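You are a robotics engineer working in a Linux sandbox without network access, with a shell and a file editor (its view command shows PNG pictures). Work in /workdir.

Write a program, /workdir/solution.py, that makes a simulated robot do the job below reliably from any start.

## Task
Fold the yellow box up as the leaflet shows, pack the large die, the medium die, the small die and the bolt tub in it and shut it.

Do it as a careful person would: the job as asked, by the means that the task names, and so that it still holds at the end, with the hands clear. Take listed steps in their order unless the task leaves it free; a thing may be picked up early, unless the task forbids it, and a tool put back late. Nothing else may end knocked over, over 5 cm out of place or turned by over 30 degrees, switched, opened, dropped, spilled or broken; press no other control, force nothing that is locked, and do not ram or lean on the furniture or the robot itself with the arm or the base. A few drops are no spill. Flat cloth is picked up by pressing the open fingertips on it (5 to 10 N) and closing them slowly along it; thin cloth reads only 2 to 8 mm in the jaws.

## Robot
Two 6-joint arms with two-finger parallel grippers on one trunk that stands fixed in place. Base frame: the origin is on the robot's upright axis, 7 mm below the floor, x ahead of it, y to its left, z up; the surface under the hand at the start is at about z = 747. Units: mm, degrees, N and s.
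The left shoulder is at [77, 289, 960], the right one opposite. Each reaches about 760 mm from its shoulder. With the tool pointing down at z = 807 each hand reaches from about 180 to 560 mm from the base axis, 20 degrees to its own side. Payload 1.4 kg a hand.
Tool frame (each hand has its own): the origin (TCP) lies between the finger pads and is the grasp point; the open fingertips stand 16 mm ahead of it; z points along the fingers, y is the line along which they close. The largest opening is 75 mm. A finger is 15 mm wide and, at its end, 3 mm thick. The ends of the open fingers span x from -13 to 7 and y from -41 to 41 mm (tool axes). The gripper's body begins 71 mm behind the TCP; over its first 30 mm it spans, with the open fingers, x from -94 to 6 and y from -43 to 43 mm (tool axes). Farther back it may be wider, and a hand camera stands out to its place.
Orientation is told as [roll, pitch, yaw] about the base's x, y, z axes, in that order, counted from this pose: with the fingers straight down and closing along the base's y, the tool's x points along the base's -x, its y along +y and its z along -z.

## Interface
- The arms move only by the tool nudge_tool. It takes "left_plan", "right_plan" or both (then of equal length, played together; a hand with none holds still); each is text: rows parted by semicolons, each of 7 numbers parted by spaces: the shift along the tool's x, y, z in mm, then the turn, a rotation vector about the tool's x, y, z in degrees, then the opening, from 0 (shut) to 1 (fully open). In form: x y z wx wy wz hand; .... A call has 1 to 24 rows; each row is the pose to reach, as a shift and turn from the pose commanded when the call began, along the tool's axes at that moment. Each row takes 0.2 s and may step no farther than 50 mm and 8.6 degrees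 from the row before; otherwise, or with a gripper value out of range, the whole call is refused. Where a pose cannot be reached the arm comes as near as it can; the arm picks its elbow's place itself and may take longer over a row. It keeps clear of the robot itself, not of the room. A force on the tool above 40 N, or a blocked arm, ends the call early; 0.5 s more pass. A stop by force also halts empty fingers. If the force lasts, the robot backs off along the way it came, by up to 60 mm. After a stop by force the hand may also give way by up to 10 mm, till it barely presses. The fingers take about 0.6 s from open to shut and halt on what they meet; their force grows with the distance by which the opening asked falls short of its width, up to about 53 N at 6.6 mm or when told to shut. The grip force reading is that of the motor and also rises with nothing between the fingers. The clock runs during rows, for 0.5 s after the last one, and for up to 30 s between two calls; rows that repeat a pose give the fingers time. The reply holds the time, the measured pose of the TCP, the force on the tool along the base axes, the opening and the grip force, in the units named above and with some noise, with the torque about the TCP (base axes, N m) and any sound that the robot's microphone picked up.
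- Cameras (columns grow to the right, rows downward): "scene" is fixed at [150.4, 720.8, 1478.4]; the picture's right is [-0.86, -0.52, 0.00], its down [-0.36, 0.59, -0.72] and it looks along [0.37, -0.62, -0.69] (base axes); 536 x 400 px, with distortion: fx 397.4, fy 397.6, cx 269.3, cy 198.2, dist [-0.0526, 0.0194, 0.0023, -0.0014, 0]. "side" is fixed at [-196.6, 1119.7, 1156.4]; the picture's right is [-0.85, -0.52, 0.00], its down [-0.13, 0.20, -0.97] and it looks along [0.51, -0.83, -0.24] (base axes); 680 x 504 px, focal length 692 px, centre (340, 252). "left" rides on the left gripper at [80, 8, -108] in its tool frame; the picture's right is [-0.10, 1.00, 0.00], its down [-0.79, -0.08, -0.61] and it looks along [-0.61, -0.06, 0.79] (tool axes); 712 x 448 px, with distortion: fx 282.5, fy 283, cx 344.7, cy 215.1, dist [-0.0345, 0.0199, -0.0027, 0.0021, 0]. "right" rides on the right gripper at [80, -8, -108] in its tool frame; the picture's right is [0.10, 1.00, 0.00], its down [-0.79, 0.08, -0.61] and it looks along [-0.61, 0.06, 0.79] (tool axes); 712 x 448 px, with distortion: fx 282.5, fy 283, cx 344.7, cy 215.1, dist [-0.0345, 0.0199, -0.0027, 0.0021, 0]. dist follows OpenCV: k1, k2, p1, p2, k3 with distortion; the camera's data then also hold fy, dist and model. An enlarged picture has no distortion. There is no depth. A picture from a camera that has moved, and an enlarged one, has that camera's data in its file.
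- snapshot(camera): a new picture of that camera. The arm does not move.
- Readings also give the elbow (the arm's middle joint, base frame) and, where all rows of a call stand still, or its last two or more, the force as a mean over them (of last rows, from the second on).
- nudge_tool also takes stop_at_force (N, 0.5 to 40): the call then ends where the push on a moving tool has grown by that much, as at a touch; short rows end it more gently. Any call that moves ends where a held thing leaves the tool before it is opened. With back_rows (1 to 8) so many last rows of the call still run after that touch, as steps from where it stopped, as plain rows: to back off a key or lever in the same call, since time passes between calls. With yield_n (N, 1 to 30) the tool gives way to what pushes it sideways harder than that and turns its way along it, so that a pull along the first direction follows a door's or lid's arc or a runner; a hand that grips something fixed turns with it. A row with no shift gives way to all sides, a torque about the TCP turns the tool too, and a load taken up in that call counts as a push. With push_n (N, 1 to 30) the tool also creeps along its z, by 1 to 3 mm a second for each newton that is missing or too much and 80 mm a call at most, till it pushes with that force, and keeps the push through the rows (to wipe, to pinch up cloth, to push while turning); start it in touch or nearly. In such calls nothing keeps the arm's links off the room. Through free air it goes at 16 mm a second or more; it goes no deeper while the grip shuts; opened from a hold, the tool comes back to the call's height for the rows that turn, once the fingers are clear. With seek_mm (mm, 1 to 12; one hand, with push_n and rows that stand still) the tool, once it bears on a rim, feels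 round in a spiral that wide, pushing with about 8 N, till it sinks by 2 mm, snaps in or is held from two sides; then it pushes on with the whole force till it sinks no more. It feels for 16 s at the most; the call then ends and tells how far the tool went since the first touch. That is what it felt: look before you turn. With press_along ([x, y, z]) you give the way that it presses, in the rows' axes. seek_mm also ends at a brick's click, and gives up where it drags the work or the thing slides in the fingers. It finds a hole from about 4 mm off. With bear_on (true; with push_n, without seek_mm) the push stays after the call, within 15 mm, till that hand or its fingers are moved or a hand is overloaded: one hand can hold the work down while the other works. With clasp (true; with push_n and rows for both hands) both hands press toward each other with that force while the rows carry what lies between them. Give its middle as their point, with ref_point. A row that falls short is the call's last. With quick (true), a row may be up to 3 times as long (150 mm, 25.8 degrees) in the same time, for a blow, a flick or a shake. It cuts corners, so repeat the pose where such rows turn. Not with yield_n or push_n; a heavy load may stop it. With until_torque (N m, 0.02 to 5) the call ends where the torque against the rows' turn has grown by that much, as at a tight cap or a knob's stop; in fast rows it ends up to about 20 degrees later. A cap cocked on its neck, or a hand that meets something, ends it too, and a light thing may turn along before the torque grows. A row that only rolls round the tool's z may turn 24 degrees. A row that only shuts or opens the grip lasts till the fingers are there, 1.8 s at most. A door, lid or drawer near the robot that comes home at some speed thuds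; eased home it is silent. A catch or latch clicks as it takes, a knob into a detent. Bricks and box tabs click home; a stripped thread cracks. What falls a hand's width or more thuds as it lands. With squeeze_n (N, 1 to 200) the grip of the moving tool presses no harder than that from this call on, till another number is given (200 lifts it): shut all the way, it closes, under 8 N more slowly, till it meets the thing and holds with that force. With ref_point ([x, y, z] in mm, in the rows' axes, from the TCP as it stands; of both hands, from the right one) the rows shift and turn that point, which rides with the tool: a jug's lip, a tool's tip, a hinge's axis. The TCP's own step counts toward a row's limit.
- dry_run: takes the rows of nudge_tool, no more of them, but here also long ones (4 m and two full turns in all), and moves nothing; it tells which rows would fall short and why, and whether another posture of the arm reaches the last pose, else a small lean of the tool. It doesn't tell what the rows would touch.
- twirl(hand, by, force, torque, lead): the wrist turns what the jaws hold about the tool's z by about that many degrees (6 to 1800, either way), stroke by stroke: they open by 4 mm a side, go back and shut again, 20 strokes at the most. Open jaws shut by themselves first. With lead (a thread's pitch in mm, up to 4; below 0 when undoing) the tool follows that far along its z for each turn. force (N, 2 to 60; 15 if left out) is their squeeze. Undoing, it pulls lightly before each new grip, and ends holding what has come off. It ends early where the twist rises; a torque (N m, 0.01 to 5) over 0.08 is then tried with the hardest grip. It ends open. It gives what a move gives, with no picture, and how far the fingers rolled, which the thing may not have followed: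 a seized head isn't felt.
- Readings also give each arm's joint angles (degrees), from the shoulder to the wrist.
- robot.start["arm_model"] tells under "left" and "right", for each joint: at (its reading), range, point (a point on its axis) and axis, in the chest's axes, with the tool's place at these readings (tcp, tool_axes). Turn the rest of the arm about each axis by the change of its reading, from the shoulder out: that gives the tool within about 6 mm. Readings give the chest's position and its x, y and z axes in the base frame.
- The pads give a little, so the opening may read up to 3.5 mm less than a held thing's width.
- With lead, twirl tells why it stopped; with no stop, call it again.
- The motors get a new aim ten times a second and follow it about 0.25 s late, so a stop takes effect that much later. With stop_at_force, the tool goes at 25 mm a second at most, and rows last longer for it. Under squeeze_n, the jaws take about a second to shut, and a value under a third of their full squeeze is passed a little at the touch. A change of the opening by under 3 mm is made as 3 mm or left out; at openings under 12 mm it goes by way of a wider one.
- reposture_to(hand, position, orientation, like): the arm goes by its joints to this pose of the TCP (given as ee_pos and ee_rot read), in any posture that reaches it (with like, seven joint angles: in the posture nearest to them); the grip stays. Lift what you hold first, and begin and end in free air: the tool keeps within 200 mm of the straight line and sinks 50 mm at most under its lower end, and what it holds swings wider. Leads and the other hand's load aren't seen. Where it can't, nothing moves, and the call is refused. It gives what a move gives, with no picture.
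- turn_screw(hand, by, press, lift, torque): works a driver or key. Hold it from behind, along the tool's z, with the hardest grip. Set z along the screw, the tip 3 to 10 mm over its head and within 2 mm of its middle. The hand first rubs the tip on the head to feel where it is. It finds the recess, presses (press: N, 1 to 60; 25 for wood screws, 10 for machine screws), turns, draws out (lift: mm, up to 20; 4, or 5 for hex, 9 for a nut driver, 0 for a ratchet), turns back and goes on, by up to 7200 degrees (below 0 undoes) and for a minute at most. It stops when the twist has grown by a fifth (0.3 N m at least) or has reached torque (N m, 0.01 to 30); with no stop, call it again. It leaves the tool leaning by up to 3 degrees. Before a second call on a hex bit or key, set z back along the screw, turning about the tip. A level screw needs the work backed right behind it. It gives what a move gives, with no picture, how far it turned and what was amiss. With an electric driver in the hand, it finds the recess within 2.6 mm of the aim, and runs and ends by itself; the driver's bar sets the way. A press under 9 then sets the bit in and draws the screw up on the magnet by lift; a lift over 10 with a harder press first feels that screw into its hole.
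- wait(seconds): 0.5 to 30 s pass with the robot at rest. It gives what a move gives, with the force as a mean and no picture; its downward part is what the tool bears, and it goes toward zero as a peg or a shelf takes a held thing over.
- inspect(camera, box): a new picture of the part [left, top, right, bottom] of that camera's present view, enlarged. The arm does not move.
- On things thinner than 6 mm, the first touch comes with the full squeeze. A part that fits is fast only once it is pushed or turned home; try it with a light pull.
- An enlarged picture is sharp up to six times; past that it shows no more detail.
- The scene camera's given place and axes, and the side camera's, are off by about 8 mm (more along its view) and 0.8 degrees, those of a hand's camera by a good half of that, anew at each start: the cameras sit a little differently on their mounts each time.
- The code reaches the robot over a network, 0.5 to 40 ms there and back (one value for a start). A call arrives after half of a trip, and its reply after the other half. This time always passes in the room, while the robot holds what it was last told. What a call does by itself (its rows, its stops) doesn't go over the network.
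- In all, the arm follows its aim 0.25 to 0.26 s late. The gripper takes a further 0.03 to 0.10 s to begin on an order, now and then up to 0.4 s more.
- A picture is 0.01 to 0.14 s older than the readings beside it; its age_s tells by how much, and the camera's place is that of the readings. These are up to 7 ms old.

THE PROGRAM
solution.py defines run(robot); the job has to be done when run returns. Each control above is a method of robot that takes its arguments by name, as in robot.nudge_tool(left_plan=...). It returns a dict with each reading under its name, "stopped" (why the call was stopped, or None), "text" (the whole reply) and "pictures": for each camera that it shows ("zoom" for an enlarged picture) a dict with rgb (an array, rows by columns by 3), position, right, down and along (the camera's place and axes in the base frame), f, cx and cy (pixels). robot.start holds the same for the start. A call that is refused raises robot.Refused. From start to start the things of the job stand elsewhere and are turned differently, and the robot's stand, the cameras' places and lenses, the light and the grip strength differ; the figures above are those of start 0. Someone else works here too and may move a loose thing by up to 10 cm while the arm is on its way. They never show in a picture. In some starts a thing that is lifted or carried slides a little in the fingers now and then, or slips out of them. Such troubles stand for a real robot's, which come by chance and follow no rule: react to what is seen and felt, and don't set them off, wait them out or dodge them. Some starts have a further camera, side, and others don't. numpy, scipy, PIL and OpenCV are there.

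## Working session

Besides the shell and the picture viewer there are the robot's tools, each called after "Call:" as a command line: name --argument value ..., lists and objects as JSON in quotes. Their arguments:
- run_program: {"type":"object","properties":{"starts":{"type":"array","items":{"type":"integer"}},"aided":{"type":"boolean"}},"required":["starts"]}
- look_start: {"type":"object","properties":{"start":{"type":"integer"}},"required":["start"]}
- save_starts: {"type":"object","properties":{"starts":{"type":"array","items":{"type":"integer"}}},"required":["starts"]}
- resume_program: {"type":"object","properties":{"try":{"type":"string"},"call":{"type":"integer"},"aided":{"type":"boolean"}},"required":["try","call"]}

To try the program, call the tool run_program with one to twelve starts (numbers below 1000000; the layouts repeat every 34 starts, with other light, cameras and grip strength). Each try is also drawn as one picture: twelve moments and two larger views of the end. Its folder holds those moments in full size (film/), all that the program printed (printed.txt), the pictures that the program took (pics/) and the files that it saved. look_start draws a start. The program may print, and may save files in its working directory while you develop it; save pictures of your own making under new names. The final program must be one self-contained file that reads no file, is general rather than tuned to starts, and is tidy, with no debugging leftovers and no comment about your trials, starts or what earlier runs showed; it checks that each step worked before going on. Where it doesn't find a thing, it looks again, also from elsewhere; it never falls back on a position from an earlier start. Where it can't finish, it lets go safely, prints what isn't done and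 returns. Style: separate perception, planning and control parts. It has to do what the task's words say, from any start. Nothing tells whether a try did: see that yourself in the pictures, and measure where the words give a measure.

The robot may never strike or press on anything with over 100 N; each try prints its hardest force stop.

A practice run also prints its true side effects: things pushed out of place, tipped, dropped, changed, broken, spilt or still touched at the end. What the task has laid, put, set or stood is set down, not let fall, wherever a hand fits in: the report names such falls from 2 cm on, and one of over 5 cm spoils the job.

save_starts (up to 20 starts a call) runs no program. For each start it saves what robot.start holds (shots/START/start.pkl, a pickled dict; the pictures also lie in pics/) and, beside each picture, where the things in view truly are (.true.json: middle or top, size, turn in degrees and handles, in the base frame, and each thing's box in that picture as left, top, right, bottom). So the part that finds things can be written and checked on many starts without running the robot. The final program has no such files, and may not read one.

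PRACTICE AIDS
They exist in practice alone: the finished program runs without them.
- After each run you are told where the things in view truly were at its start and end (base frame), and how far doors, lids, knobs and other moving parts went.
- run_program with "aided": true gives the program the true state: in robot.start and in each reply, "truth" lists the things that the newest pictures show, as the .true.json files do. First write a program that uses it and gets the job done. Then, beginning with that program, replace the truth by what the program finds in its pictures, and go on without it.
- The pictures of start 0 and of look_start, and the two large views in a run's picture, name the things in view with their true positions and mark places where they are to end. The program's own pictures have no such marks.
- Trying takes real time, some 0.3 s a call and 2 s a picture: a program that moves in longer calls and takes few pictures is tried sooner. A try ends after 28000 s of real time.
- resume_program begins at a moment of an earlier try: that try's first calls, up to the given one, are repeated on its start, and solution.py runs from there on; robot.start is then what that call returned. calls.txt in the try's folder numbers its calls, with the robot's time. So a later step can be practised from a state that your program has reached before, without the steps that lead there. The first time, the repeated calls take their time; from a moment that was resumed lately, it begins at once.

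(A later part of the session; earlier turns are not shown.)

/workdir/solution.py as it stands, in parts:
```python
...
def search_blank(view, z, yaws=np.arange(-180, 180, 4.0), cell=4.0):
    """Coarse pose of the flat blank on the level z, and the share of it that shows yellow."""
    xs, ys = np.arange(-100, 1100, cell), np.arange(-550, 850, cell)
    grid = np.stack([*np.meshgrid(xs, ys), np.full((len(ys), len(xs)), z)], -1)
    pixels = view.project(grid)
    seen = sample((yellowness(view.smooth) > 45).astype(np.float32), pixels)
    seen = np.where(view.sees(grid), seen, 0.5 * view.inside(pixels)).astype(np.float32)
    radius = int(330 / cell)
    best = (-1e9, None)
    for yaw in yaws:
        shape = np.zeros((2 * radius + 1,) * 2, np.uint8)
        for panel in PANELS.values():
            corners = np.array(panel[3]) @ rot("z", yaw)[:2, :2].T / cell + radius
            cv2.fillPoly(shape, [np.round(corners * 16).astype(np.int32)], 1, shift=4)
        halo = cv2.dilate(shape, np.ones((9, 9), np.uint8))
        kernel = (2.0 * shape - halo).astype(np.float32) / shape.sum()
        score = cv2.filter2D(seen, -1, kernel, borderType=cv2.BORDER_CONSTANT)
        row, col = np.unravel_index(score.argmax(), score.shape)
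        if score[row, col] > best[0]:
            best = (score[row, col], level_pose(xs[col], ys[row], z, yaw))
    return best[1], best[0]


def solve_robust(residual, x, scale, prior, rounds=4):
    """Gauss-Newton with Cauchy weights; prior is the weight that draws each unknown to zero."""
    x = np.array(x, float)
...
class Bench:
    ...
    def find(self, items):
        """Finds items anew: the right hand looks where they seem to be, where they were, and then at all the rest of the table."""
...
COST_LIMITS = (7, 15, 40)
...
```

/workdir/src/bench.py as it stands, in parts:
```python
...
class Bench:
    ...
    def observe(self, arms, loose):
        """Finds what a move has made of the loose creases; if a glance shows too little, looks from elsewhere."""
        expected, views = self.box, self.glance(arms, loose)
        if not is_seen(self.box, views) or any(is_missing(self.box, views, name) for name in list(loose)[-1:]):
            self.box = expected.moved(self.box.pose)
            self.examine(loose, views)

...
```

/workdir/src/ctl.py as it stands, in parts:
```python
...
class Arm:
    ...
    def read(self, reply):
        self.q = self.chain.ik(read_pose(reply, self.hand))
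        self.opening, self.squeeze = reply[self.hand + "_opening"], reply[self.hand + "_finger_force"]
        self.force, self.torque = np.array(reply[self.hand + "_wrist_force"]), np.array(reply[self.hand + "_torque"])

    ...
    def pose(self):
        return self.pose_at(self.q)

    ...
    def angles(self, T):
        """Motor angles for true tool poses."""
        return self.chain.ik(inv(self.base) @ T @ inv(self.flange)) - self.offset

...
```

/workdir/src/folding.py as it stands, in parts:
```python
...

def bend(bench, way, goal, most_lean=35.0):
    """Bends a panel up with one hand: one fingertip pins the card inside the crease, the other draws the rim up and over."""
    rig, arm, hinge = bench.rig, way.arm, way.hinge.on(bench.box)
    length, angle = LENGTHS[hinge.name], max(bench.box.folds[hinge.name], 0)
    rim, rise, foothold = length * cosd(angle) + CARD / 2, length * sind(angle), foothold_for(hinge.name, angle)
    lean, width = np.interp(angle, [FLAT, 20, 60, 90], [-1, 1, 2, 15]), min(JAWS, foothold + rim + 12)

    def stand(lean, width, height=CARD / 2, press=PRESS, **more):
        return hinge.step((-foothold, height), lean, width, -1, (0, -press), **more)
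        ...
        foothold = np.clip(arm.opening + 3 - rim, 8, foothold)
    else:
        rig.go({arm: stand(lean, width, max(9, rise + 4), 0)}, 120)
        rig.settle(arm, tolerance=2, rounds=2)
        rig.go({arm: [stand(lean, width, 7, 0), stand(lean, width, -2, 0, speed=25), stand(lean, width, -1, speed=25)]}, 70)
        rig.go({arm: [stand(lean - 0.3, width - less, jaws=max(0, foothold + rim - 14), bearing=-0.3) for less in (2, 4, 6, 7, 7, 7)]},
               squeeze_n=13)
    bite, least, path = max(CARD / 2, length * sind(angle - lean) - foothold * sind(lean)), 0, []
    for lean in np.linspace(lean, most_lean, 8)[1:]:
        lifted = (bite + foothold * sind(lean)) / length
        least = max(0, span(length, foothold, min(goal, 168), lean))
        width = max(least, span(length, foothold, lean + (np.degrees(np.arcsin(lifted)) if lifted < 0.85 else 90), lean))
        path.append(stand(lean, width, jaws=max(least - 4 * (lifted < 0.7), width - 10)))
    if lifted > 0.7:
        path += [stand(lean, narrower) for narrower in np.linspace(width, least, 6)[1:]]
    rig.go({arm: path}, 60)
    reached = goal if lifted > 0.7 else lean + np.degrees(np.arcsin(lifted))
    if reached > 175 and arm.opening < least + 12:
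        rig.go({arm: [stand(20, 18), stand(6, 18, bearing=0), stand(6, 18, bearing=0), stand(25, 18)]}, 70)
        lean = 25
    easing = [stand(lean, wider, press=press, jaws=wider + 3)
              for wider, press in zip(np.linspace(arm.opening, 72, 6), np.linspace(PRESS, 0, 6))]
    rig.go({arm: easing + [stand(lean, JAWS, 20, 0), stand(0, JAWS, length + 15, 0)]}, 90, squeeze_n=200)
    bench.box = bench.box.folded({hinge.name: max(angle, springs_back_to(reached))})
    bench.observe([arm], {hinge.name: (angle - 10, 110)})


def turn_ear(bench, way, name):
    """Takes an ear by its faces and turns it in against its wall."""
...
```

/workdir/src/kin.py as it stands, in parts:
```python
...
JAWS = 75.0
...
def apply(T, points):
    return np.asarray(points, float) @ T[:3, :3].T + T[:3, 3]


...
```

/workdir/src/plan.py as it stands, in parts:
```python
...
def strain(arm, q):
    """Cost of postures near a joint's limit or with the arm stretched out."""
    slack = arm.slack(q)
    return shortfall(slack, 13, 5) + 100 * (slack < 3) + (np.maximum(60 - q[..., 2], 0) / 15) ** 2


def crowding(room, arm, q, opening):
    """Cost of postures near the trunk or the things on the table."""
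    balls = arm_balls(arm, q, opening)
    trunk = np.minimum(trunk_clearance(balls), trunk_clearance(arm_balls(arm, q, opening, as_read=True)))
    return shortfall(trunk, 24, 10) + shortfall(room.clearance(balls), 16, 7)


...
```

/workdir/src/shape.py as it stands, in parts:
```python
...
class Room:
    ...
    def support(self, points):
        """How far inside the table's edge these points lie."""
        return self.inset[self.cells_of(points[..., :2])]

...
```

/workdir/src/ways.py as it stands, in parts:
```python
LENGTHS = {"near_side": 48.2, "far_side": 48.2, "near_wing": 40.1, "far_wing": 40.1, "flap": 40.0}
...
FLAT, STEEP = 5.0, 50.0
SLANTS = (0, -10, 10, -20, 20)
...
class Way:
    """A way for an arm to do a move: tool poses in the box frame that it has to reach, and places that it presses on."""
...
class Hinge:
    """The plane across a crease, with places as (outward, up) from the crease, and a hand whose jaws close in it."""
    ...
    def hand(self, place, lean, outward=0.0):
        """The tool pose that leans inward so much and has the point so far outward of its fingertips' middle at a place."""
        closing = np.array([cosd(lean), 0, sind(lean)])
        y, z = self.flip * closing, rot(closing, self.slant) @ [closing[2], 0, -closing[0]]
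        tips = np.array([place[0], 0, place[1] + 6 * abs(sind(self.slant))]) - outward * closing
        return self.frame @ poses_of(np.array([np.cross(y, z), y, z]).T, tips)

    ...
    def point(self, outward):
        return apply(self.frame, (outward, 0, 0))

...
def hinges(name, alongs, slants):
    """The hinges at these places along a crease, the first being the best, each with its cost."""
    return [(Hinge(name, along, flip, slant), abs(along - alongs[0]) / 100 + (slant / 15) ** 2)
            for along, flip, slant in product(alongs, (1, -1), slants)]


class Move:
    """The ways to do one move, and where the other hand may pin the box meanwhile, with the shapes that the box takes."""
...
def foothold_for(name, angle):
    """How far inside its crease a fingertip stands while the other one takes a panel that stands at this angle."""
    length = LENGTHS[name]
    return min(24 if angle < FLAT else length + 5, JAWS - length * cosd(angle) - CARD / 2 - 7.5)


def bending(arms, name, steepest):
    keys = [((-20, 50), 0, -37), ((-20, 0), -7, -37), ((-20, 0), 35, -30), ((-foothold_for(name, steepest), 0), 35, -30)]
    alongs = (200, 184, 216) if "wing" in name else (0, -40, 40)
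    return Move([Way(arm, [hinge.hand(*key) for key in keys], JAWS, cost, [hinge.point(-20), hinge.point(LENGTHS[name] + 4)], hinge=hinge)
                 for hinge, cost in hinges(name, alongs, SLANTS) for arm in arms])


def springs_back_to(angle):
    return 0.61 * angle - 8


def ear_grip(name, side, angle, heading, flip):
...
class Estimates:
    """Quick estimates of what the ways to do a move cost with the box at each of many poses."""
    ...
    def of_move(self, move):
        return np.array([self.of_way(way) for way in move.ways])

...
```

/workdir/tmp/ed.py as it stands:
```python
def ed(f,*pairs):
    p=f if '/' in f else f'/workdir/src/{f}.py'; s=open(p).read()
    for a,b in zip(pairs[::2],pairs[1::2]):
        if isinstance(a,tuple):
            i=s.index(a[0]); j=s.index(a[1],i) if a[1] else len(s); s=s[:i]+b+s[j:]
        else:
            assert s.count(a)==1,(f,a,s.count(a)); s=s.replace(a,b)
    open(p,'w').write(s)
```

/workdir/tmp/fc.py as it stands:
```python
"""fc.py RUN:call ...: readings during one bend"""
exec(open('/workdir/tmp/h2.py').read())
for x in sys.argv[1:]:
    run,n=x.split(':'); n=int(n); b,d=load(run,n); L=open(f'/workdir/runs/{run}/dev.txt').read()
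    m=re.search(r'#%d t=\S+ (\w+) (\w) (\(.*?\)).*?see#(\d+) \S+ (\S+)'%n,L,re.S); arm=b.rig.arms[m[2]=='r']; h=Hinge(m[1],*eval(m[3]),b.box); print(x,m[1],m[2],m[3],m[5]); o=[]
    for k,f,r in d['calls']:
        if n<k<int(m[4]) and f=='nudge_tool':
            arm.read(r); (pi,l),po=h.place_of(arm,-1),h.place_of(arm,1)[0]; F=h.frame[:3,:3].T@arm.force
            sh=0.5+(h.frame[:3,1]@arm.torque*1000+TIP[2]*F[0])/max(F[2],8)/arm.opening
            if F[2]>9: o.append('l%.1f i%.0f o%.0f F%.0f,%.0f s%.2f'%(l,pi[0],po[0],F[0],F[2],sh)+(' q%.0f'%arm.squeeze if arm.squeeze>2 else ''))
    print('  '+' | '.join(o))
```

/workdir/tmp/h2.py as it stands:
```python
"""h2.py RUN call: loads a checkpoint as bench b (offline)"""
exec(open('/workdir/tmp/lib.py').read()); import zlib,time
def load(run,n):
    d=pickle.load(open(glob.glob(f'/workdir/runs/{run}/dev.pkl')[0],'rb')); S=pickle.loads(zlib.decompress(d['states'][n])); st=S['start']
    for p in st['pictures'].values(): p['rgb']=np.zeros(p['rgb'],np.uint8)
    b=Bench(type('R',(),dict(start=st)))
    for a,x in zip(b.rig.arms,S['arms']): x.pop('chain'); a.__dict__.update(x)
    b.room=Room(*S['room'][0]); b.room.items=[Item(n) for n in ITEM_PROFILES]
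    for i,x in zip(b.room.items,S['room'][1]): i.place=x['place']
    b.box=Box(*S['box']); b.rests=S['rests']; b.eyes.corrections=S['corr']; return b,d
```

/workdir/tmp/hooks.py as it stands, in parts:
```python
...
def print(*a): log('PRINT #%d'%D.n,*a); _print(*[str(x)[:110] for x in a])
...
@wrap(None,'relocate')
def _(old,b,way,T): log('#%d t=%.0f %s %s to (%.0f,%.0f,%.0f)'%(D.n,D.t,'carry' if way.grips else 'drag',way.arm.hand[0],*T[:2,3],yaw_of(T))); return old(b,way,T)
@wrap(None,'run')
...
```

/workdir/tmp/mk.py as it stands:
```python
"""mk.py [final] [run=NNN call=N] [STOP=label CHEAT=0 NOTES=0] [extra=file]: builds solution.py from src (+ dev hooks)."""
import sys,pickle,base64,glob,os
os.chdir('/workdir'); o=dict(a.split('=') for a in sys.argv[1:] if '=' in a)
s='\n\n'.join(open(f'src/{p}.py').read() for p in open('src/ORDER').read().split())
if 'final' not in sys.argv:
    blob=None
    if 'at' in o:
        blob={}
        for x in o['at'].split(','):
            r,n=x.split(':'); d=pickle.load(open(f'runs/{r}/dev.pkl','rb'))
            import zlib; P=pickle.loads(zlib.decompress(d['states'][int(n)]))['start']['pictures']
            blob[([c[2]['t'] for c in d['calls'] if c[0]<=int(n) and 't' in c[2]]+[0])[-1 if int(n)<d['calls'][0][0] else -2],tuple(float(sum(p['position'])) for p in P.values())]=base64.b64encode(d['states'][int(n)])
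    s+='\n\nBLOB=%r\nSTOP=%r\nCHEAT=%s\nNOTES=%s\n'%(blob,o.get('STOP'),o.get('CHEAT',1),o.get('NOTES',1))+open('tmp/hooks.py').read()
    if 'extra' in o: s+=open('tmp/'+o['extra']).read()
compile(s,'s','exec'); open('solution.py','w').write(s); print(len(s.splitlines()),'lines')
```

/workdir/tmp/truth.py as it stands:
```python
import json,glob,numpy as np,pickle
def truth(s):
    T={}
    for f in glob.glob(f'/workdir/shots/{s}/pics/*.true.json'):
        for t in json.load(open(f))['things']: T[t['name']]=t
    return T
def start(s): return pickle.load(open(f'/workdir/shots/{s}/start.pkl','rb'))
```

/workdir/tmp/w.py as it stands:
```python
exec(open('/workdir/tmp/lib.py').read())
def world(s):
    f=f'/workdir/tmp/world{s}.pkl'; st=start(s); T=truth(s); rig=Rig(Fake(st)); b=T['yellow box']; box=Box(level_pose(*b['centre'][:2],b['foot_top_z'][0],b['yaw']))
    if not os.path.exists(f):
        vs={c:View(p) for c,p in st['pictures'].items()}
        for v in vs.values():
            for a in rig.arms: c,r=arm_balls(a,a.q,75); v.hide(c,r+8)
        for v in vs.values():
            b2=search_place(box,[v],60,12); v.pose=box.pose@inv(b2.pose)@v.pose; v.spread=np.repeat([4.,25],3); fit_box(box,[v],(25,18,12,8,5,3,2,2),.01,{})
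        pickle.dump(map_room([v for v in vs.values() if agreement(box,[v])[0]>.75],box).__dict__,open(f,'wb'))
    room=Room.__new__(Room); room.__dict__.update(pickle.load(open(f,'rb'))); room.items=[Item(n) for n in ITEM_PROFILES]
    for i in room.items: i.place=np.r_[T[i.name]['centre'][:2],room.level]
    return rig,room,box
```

```bash
cd /workdir && pkill -f c7.py; sed -i "s/'carry' if way.grips else 'drag'/'carry'/" tmp/hooks.py; python tmp/lg.py 128 | cut -c1-200; grep far_side runs/128_start44/dev.txt | head -4; python tmp/fc.py $(grep "^#.*far_side" runs/128_start44/dev.txt | head -3 | sed 's/^#\([0-9]*\).*/128_start44:\1/'); cat > tmp/q.py <<'E'
exec(open('/workdir/tmp/h2.py').read()); exec(open('/workdir/tmp/w.py').read().split('\n',1)[1])
b,d=load('128_start48',57)
for rig,room,box in ((b.rig,b.room,b.box),world(30),world(0)):
    m=bending(rig.arms,'near_side',50); c=Estimates(room,box.pose[None]).of_move(m)[:,0]
    for k in np.argsort(c)[:2]:
        w=m.ways[k]; q=w.arm.angles(box.pose@w.keys); print(w.arm.hand,w.hinge.along,w.hinge.flip,w.hinge.slant,round(c[k]),room.support(apply(box.pose,w.presses)),strain(w.arm,q),crowding(room,w.arm,q,75),q[-1])
E
python tmp/q.py
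```

```text
== 128_start37 
#67 far_side l: 20 32 [#91 moved 9/1] 67 79 83
ion.py", line 2492, in _
    return old(b,stage,later)
  File "solution.py", line 2306, in fold_next
    if left and (easiest := bring_in_reach(bench, *([task.plans(folds) for task in tasks] for tasks in (left, later)))):
                            ~~~~~~~~~~~~~~^^^^^^^^^^^^^^^^^^^^^^^^^^^^^^^^^^^^^^^^^^^^^^^^^^^^^^^^^^^^^^^^^^^^^^^^^^^^
  File "solution.py", line 2271, in bring_in_reach
    return relocate(bench, *berth)
  File "solution.py", line 2406, in <lambda>
    new=lambda *a,**k:f(old,*a,**k)
                      ~^^^^^^^^^^^^
  File "solution.py", line 2506, in _
    def _(old,b,way,T): log('#%d t=%.0f %s %s to (%.0f,%.0f,%.0f)'%(D.n,D.t,'carry' if way.grips else 'drag',way.arm.hand[0],*T[:2,3],yaw_of(T))); return old(b,way,T)
                                                                                       ^^^^^^^^^
AttributeError: 'Way' object has no attribute 'grips'

END #124 t=223 wall 283
== 128_start40 
#62 far_side l: 8 21
   settle#88 l [2.4, 6.5, 1.9] 30
#95 far_side l: 62 75 80 82
#135 near_side l: 17 28 61 73 79 81
  examined#213 ns=81 nfe=-6 nbe=-6 fs=82 ffe=-6
#213 near_front_ear r: 86
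#233 far_back_ear l: 66 90
#269 far_front_ear l: 76 [#288 moved 18/5] 89
ion.py", line 2492, in _
    return old(b,stage,later)
  File "solution.py", line 2306, in fold_next
    if left and (easiest := bring_in_reach(bench, *([task.plans(folds) for task in tasks] for tasks in (left, later)))):
                            ~~~~~~~~~~~~~~^^^^^^^^^^^^^^^^^^^^^^^^^^^^^^^^^^^^^^^^^^^^^^^^^^^^^^^^^^^^^^^^^^^^^^^^^^^^
  File "solution.py", line 2271, in bring_in_reach
    return relocate(bench, *berth)
  File "solution.py", line 2406, in <lambda>
    new=lambda *a,**k:f(old,*a,**k)
                      ~^^^^^^^^^^^^
  File "solution.py", line 2506, in _
    def _(old,b,way,T): log('#%d t=%.0f %s %s to (%.0f,%.0f,%.0f)'%(D.n,D.t,'carry' if way.grips else 'drag',way.arm.hand[0],*T[:2,3],yaw_of(T))); return old(b,way,T)
                                                                                       ^^^^^^^^^
AttributeError: 'Way' object has no attribute 'grips'

END #308 t=578 wall 660
== 128_start44 
#60 near_side l: 16 28 63 76 79 81 82
#152 far_side l: -0 -0 -0 -0 -0 -0 -0 -0 -0 -0 -0 -0
PRINT #355 Not done: the far_side does not fold
END #363 t=668 wall 664
== 128_start48 
PRINT #57 Not done: the box cannot be brought within reach
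END #62 t=98 wall 104
== 128_start52 
#56 near_side l: 17 34 66 67
  examined#101 ns=67
#101 near_side l: 79 82
#123 far_side l: 18 30 61 75 80 83
  examined#202 ns=83 nfe=-8 nbe=-8 fs=83 ffe=-10 fbe=-10
#202 far_back_ear l: 51 51
  examined#228 ns=84 nfe=-7 nbe=-8 fs=82 ffe=-10 fbe=51
#228 far_back_ear l: 88 [#244 moved 5/2]
#245 near_front_ear r: 86
ion.py", line 2492, in _
    return old(b,stage,later)
  File "solution.py", line 2306, in fold_next
    if left and (easiest := bring_in_reach(bench, *([task.plans(folds) for task in tasks] for tasks in (left, later)))):
                            ~~~~~~~~~~~~~~^^^^^^^^^^^^^^^^^^^^^^^^^^^^^^^^^^^^^^^^^^^^^^^^^^^^^^^^^^^^^^^^^^^^^^^^^^^^
  File "solution.py", line 2271, in bring_in_reach
    return relocate(bench, *berth)
  File "solution.py", line 2406, in <lambda>
    new=lambda *a,**k:f(old,*a,**k)
                      ~^^^^^^^^^^^^
  File "solution.py", line 2506, in _
    def _(old,b,way,T): log('#%d t=%.0f %s %s to (%.0f,%.0f,%.0f)'%(D.n,D.t,'carry' if way.grips else 'drag',way.arm.hand[0],*T[:2,3],yaw_of(T))); return old(b,way,T)
                                                                                       ^^^^^^^^^
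AttributeError: 'Way' object has no attribute 'grips'

END #263 t=513 wall 572
== 128_start61 
#59 near_side l: 21 31 65 77 81 83 [#125 nbe=-10(seen -1)]
#125 far_side l: 18 31 42 74 82
  examined#191 ns=86 nfe=-11 nbe=-11 fs=82 ffe=-5 fbe=-5
#191 far_back_ear l: 83 90
#220 near_back_ear l: 91
ion.py", line 2492, in _
    return old(b,stage,later)
  File "solution.py", line 2306, in fold_next
    if left and (easiest := bring_in_reach(bench, *([task.plans(folds) for task in tasks] for tasks in (left, later)))):
                            ~~~~~~~~~~~~~~^^^^^^^^^^^^^^^^^^^^^^^^^^^^^^^^^^^^^^^^^^^^^^^^^^^^^^^^^^^^^^^^^^^^^^^^^^^^
  File "solution.py", line 2271, in bring_in_reach
    return relocate(bench, *berth)
  File "solution.py", line 2406, in <lambda>
    new=lambda *a,**k:f(old,*a,**k)
                      ~^^^^^^^^^^^^
  File "solution.py", line 2506, in _
    def _(old,b,way,T): log('#%d t=%.0f %s %s to (%.0f,%.0f,%.0f)'%(D.n,D.t,'carry' if way.grips else 'drag',way.arm.hand[0],*T[:2,3],yaw_of(T))); return old(b,way,T)
                                                                                       ^^^^^^^^^
AttributeError: 'Way' object has no attribute 'grips'

END #235 t=486 wall 556
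#152 t=255/315 far_side l (40, 1, -20) 
#169 t=290/346 far_side l (40, 1, -20) 
#187 t=324/376 far_side l (40, 1, -20) 
#203 t=356/406 far_side l (40, 1, -20) 
128_start44:152 far_side l (40, 1, -20) fs=-0
  l-4.7 i-21 o53 F0,22 s0.05 | l-4.4 i-21 o53 F1,22 s0.05 | l-3.5 i-22 o53 F1,22 s0.05 | l-3.3 i-22 o52 F1,23 s0.08 | l-3.1 i-22 o52 F3,23 s0.18 | l-2.8 i-22 o52 F4,22 s0.74 | l-2.5 i-19 o45 F6,22 s1.11 q10 | l34.0 i-24 o19 F-0,22 s0.95
128_start44:169 far_side l (40, 1, -20) fs=-0
  l-5.1 i-23 o49 F2,23 s0.07 | l-4.8 i-23 o49 F1,23 s0.08 | l-4.7 i-23 o49 F1,23 s0.06 | l-3.9 i-23 o49 F2,22 s0.07 | l-3.8 i-23 o49 F1,23 s0.03 | l-3.2 i-24 o49 F2,22 s0.09 | l-2.7 i-24 o49 F5,22 s0.99 | l-2.1 i-22 o44 F7,23 s1.14 q11 | l33.4 i-28 o16 F-1,23 s0.93
128_start44:187 far_side l (40, 1, -20) fs=-0
  l-4.8 i-23 o51 F1,22 s0.06 | l-4.5 i-23 o51 F0,23 s0.05 | l-4.4 i-23 o51 F1,22 s0.05 | l-3.2 i-23 o51 F-1,24 s0.07 | l-3.3 i-24 o51 F-0,23 s0.06 | l-2.8 i-24 o51 F1,23 s0.58 | l-2.2 i-21 o44 F6,23 s1.11 q8 | l33.8 i-27 o18 F-0,22 s0.90
left -40 1 20 119 [104.8  32.3] [  0.6   1.    1.8 116.9] [0. 0. 0. 0.] [  1.1  70.   57.9  85.1  61.3 103.9]
left 0 1 20 124 [102.2  30. ] [  0.    0.    3.1 121.7] [0. 0. 0. 0.] [-3.9 69.1 60.1 85.8 63.9 99.3]
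left -40 1 20 323 [ 60. -18.] [  0.    0.  156.8 316.6] [0. 0. 0. 0.] [13.8 76.5 45.2 94.2 71.8 87.3]
right 40 1 0 383 [78.  6.] [378.3 378.3 378.3 378.3] [0. 0. 0. 0.] [ 46.3  88.9  13.8  94.8  59.2 -31.6]
left -40 1 20 11 [114.6  43.7] [0.  0.  0.6 8.4] [0. 0. 0. 0.] [ 7.4 67.  61.2 83.5 64.8 98.5]
left 0 1 20 15 [120.1  48.4] [ 0.   0.   1.5 12.8] [0. 0. 0. 0.] [ 2.4 66.5 62.7 84.5 67.5 93.9]
```

```bash
cd /workdir && cat > tmp/q.py <<'E'
exec(open('/workdir/tmp/h2.py').read()); exec(open('/workdir/tmp/w.py').read().split('\n',1)[1])
b,d=load('128_start48',57)
for rig,room,box in ((b.rig,b.room,b.box),world(30),world(0),world(9)):
  print(box.pose[:2,3],room.support(apply(box.pose,[(-137,y,0) for y in(-40,0,40,55)])))
  for slant in(20,28):
    for along in(-40,0,40,55):
      print(' ',slant,along,[min(999,round(min(strain(a,a.angles(box.pose@np.array([Hinge('near_side',along,f,s*slant).hand(*k) for k in[((-20,0),-7,-37),((-28,0),L,-30)]]))).max() for a in rig.arms for f in(1,-1) for s in(1,-1)))) for L in(23,26,29,32,35)],end='')
    print()
E
python tmp/q.py
```

```text
[515.5 216.4] [32.3 30.  30.  30. ]
  20 -40 [0, 0, 1, 1, 7]  20 0 [0, 0, 0, 0, 10]  20 40 [0, 0, 0, 1, 117]  20 55 [0, 0, 0, 2, 123]
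  28 -40 [0, 0, 0, 0, 0]  28 0 [0, 0, 0, 0, 1]  28 40 [0, 0, 0, 0, 5]  28 55 [0, 0, 0, 0, 9]
[488. 130.] [-12.  -6.   6.  12.]
  20 -40 [0, 0, 1, 119, 217]  20 0 [0, 0, 5, 150, 332]  20 40 [0, 1, 122, 225, 378]  20 55 [0, 0, 12, 184, 378]
  28 -40 [0, 0, 0, 2, 9]  28 0 [0, 0, 5, 145, 292]  28 40 [0, 3, 131, 245, 378]  28 55 [0, 1, 15, 188, 378]
[499. 177.] [49.5 48.4 54.  54.3]
  20 -40 [0, 0, 0, 0, 3]  20 0 [0, 0, 0, 0, 5]  20 40 [0, 0, 0, 0, 11]  20 55 [0, 0, 0, 1, 16]
  28 -40 [0, 0, 0, 0, 0]  28 0 [0, 0, 0, 0, 1]  28 40 [0, 0, 0, 0, 4]  28 55 [0, 0, 0, 0, 7]
[479. 133.] [-30.6 -24.  -18.  -18. ]
  20 -40 [0, 0, 0, 0, 1]  20 0 [0, 0, 0, 0, 2]  20 40 [0, 0, 0, 0, 6]  20 55 [0, 0, 0, 0, 10]
  28 -40 [0, 0, 0, 0, 0]  28 0 [0, 0, 0, 0, 0]  28 40 [0, 0, 0, 0, 3]  28 55 [0, 0, 0, 0, 5]
```

View /workdir/shots/30/pics/000_scene.png

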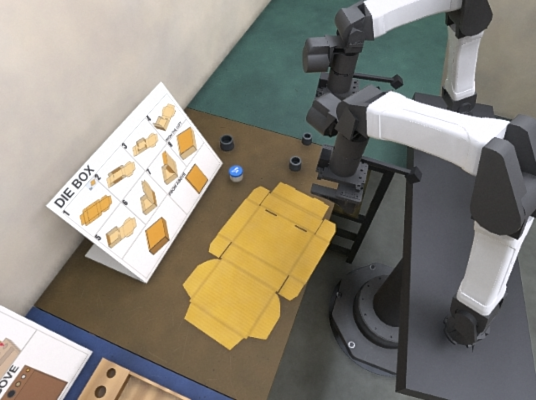

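```bash
cd /workdir && cat > tmp/e.py <<'E'
exec(open('tmp/ed.py').read())
ed('ways',('def bending','def springs_back_to'),'''def bending(arms, name, steepest):
    """Ways to bend a panel that stands at up to this angle; a low one may be begun with less lean where the reach is short."""
    ways, alongs = [], (200, 184, 216) if "wing" in name else (0, -40, 40)
    for (hinge, cost), arm, lean in product(hinges(name, alongs, SLANTS), arms, (35, 28) if steepest <= STEEP else [35]):
        keys = [((-20, 50), 0, -37), ((-20, 0), -7, -37), ((-20, 0), lean, -30), ((-foothold_for(name, steepest), 0), lean, -30)]
        ways.append(Way(arm, [hinge.hand(*key) for key in keys], JAWS, cost + 35 - lean,
                        [hinge.point(-20), hinge.point(LENGTHS[name] + 4)], hinge=hinge, lean=lean))
    return Move(ways)


''')
ed('folding','def bend(bench, way, goal, most_lean=35.0):','def bend(bench, way, goal):','np.linspace(lean, most_lean, 8)','np.linspace(lean, way.lean, 8)',
'width - 10)))','width - 10), speed=18 if angle + lean < 18 else None))',
'''    bench.observe([arm], {hinge.name: (angle - 10, 110)})
''','''    bench.observe([arm], {hinge.name: (angle - 10, 110)})
    if bench.box.folds[hinge.name] < min(angle + 3, STEEP):
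        way.cost += 2
''')
E
python tmp/e.py; python tmp/mk.py CHEAT=0 at=128_start44:152,128_start48:57 STOP=near_front_ear
```

```text
2525 lines
```

Call:
resume_program --try "128_start44" --call 152 --aided true

```text
start 44: the program ran to its end; ended at 499 s after 120 calls; force stops 0; side effects: none; picture: runs/129_start44/film.png
truly, at the start (base frame, mm): yellow box middle [433.0, 79.0, 733.0], turned 8.0 degrees; large die middle [606.0, -165.0, 748.0], turned -45.0 degrees; yellow box inside top [433.0, 81.0, 734.0], turned 8.0 degrees; medium die middle [403.0, -212.0, 746.0], turned 47.0 degrees; small die middle [490.0, -215.0, 745.0], turned 85.0 degrees; bolt tub middle [366.0, -135.0, 747.0], turned 47.0 degrees; yellow box left side middle [324.0, 64.0, 733.0], turned to 0.0 degrees (shut 90.0, open 0.0); yellow box left front ear middle [337.0, -32.0, 733.0], turned to -0.0 degrees (shut 90.0, open 0.0); yellow box left back ear middle [311.0, 159.0, 733.0], turned to 0.0 degrees (shut 90.0, open 0.0); yellow box inner wall middle [454.0, -69.0, 733.0], turned to 0.0 degrees (shut 90.0, open 0.0); yellow box wall top middle [450.0, -43.0, 733.0], turned to -0.0 degrees (shut 90.0, open 0.0); yellow box front wall middle [446.0, -15.0, 733.0], turned to -0.0 degrees (shut 90.0, open 0.0); yellow box back wall middle [420.0, 174.0, 733.0], turned to -0.0 degrees (shut 90.0, open 0.0); yellow box left lid wing middle [309.0, 253.0, 733.0], turned to 0.0 degrees (shut 90.0, open 0.0); yellow box lid middle [408.0, 264.0, 733.0], turned to -0.0 degrees (shut 90.0, open 0.0); yellow box right side middle [543.0, 94.0, 733.0], turned to 0.0 degrees (shut 90.0, open 0.0)
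truly, at the end (base frame, mm): yellow box middle [432.0, 81.0, 733.0], turned 8.0 degrees; large die middle [606.0, -165.0, 748.0], turned -45.0 degrees; yellow box inside top [432.0, 82.0, 734.0], turned 8.0 degrees; medium die middle [403.0, -212.0, 746.0], turned 47.0 degrees; small die middle [490.0, -215.0, 745.0], turned 85.0 degrees; bolt tub middle [366.0, -135.0, 747.0], turned 47.0 degrees; yellow box left side middle [343.0, 68.0, 757.0], turned to 81.9 degrees (shut 90.0, open 0.0); yellow box left back ear middle [328.0, 162.0, 756.0], turned to -2.3 degrees (shut 90.0, open 0.0); yellow box left front ear middle [356.0, -29.0, 756.0], turned to -2.3 degrees (shut 90.0, open 0.0); yellow box back wall middle [418.0, 175.0, 733.0], turned to -0.0 degrees (shut 90.0, open 0.0); yellow box front wall middle [446.0, -14.0, 733.0], turned to 0.0 degrees (shut 90.0, open 0.0); yellow box right side middle [521.0, 93.0, 757.0], turned to 81.7 degrees (shut 90.0, open 0.0); yellow box wall top middle [450.0, -41.0, 733.0], turned to -0.0 degrees (shut 90.0, open 0.0); yellow box right back ear middle [510.0, 188.0, 756.0], turned to -6.3 degrees (shut 90.0, open 0.0); yellow box inner wall middle [454.0, -68.0, 733.0], turned to -0.0 degrees (shut 90.0, open 0.0); yellow box left lid wing middle [306.0, 253.0, 733.0], turned to 0.0 degrees (shut 90.0, open 0.0)
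truly, parts that move: yellow box left side turns from 90 (shut) to 0 (open) degrees: 0 at the start, 0 to 141.3 on the way, 81.9 at the end; yellow box left front ear turns from 90 (shut) to 0 (open) degrees: -0 at the start, -12.6 to -0 on the way, -2.3 at the end; yellow box left back ear turns from 90 (shut) to 0 (open) degrees: 0 at the start, -12.6 to 0 on the way, -2.3 at the end; yellow box inner wall turns from 90 (shut) to 0 (open) degrees: 0 at the start, 0 to 0 on the way, -0 at the end; yellow box wall top turns from 90 (shut) to 0 (open) degrees: -0 at the start, -0 to -0 on the way, -0 at the end; yellow box front wall turns from 90 (shut) to 0 (open) degrees: -0 at the start, -0 to -0 on the way, 0 at the end; yellow box back wall turns from 90 (shut) to 0 (open) degrees: -0 at the start, -0 to -0 on the way, -0 at the end; yellow box left lid wing turns from 90 (shut) to 0 (open) degrees: 0 at the start, 0 to 0 on the way, 0 at the end
```

```bash
cd /workdir && python tmp/lg.py 129 | cut -c1-200; grep "^#" runs/129*/dev.txt | cut -d' ' -f3- | head -8
```

```text
== 129_start44 
#154 far_side l: -0 -0 16 27 63 76 79 82
  examined#272 ns=85 nfe=-3 nbe=-3 fs=82 ffe=-6 fbe=-7
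END #272 t=499 wall 406
far_side l (40, 1, -20) 
far_side l (40, -1, -20) 
far_side l (40, 1, -10) 
far_side l (40, 1, -10) 
far_side l (40, 1, -10) 
far_side l (40, 1, -10) 
far_side l (40, 1, -10) 
far_side l (40, 1, -10) 
```

```bash
cd /workdir && cat > tmp/e.py <<'E'
exec(open('tmp/ed.py').read())
ed('job','''            return best
''','''            return best
        if limit == COST_LIMITS[0]:
            with suppress(GiveUp):
                bench.find(room.items)
''')
E
python tmp/e.py; python tmp/mk.py CHEAT=0; python -m pyflakes solution.py 2>&1 | head -5; cat tmp/mock.py | head -30
```

```text
2528 lines
python3.13: No module named pyflakes
# smoke test: kinematic robot, start pictures only
import sys,os; os.chdir('/tmp'); sys.path.insert(0,'/workdir/tmp')
from truth import start,truth
exec(open('/workdir/solution.py').read())
class Mock:
    Refused=ValueError
    def __init__(s,n): s.start=start(n); s.r={k:v for k,v in s.start.items() if k not in('pictures','truth')}; s.r['stopped']=None; s.T={h:read_pose(s.r,h) for h in('left','right')}; s.m={h:inv(s.T[h])@View(s.start['pictures'][h]).pose for h in s.T}
    def put(s,h,T): s.T[h]=T; s.r[h+'_ee_pos']=T[:3,3]; s.r[h+'_ee_rot']=Rotation.from_matrix(T[:3,:3]@TOOL_DOWN).as_euler('xyz',degrees=True)
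    def nudge_tool(s,**k):
        for h in s.T:
            if h+'_plan' in k: rows=k[h+'_plan'].split(';'); v=np.array(rows[-1].split(),float); s.put(h,s.T[h]@nudged(np.r_[v[3:6],v[:3]])); s.r[h+'_opening']=v[6]*75+.01
        s.r['t']+=.2*len(rows)+.5; return dict(s.r)
    def reposture_to(s,hand,position,orientation): s.put(hand,read_pose({hand+'_ee_pos':position,hand+'_ee_rot':orientation},hand)); return dict(s.r)
    def snapshot(s,camera):
        p=dict(s.start['pictures'][camera])
        if camera in s.T: C=s.T[camera]@s.m[camera]; p.update(position=C[:3,3],right=C[:3,0],down=C[:3,1],along=C[:3,2])
        return dict(s.r,pictures={camera:p})
    def inspect(s,camera,box): return dict(s.r,pictures={'zoom':s.snapshot(camera)['pictures'][camera]})
    def wait(s,seconds): return dict(s.r)
locate_camera=lambda *a:True
_mr=map_room; map_room=lambda v,b:_mr(v[-2:][:1],b)
_tb=track_box
def track_box(b,v,l):
    if len(D.obs)<3: _tb(b,v,l)
    return b
is_missing=lambda *a:False
FRICTION_LAG*=0.1
review_folds=lambda b,v:b
agreement=lambda *a:(1,999)
calibrate_mount=lambda *a:True
```

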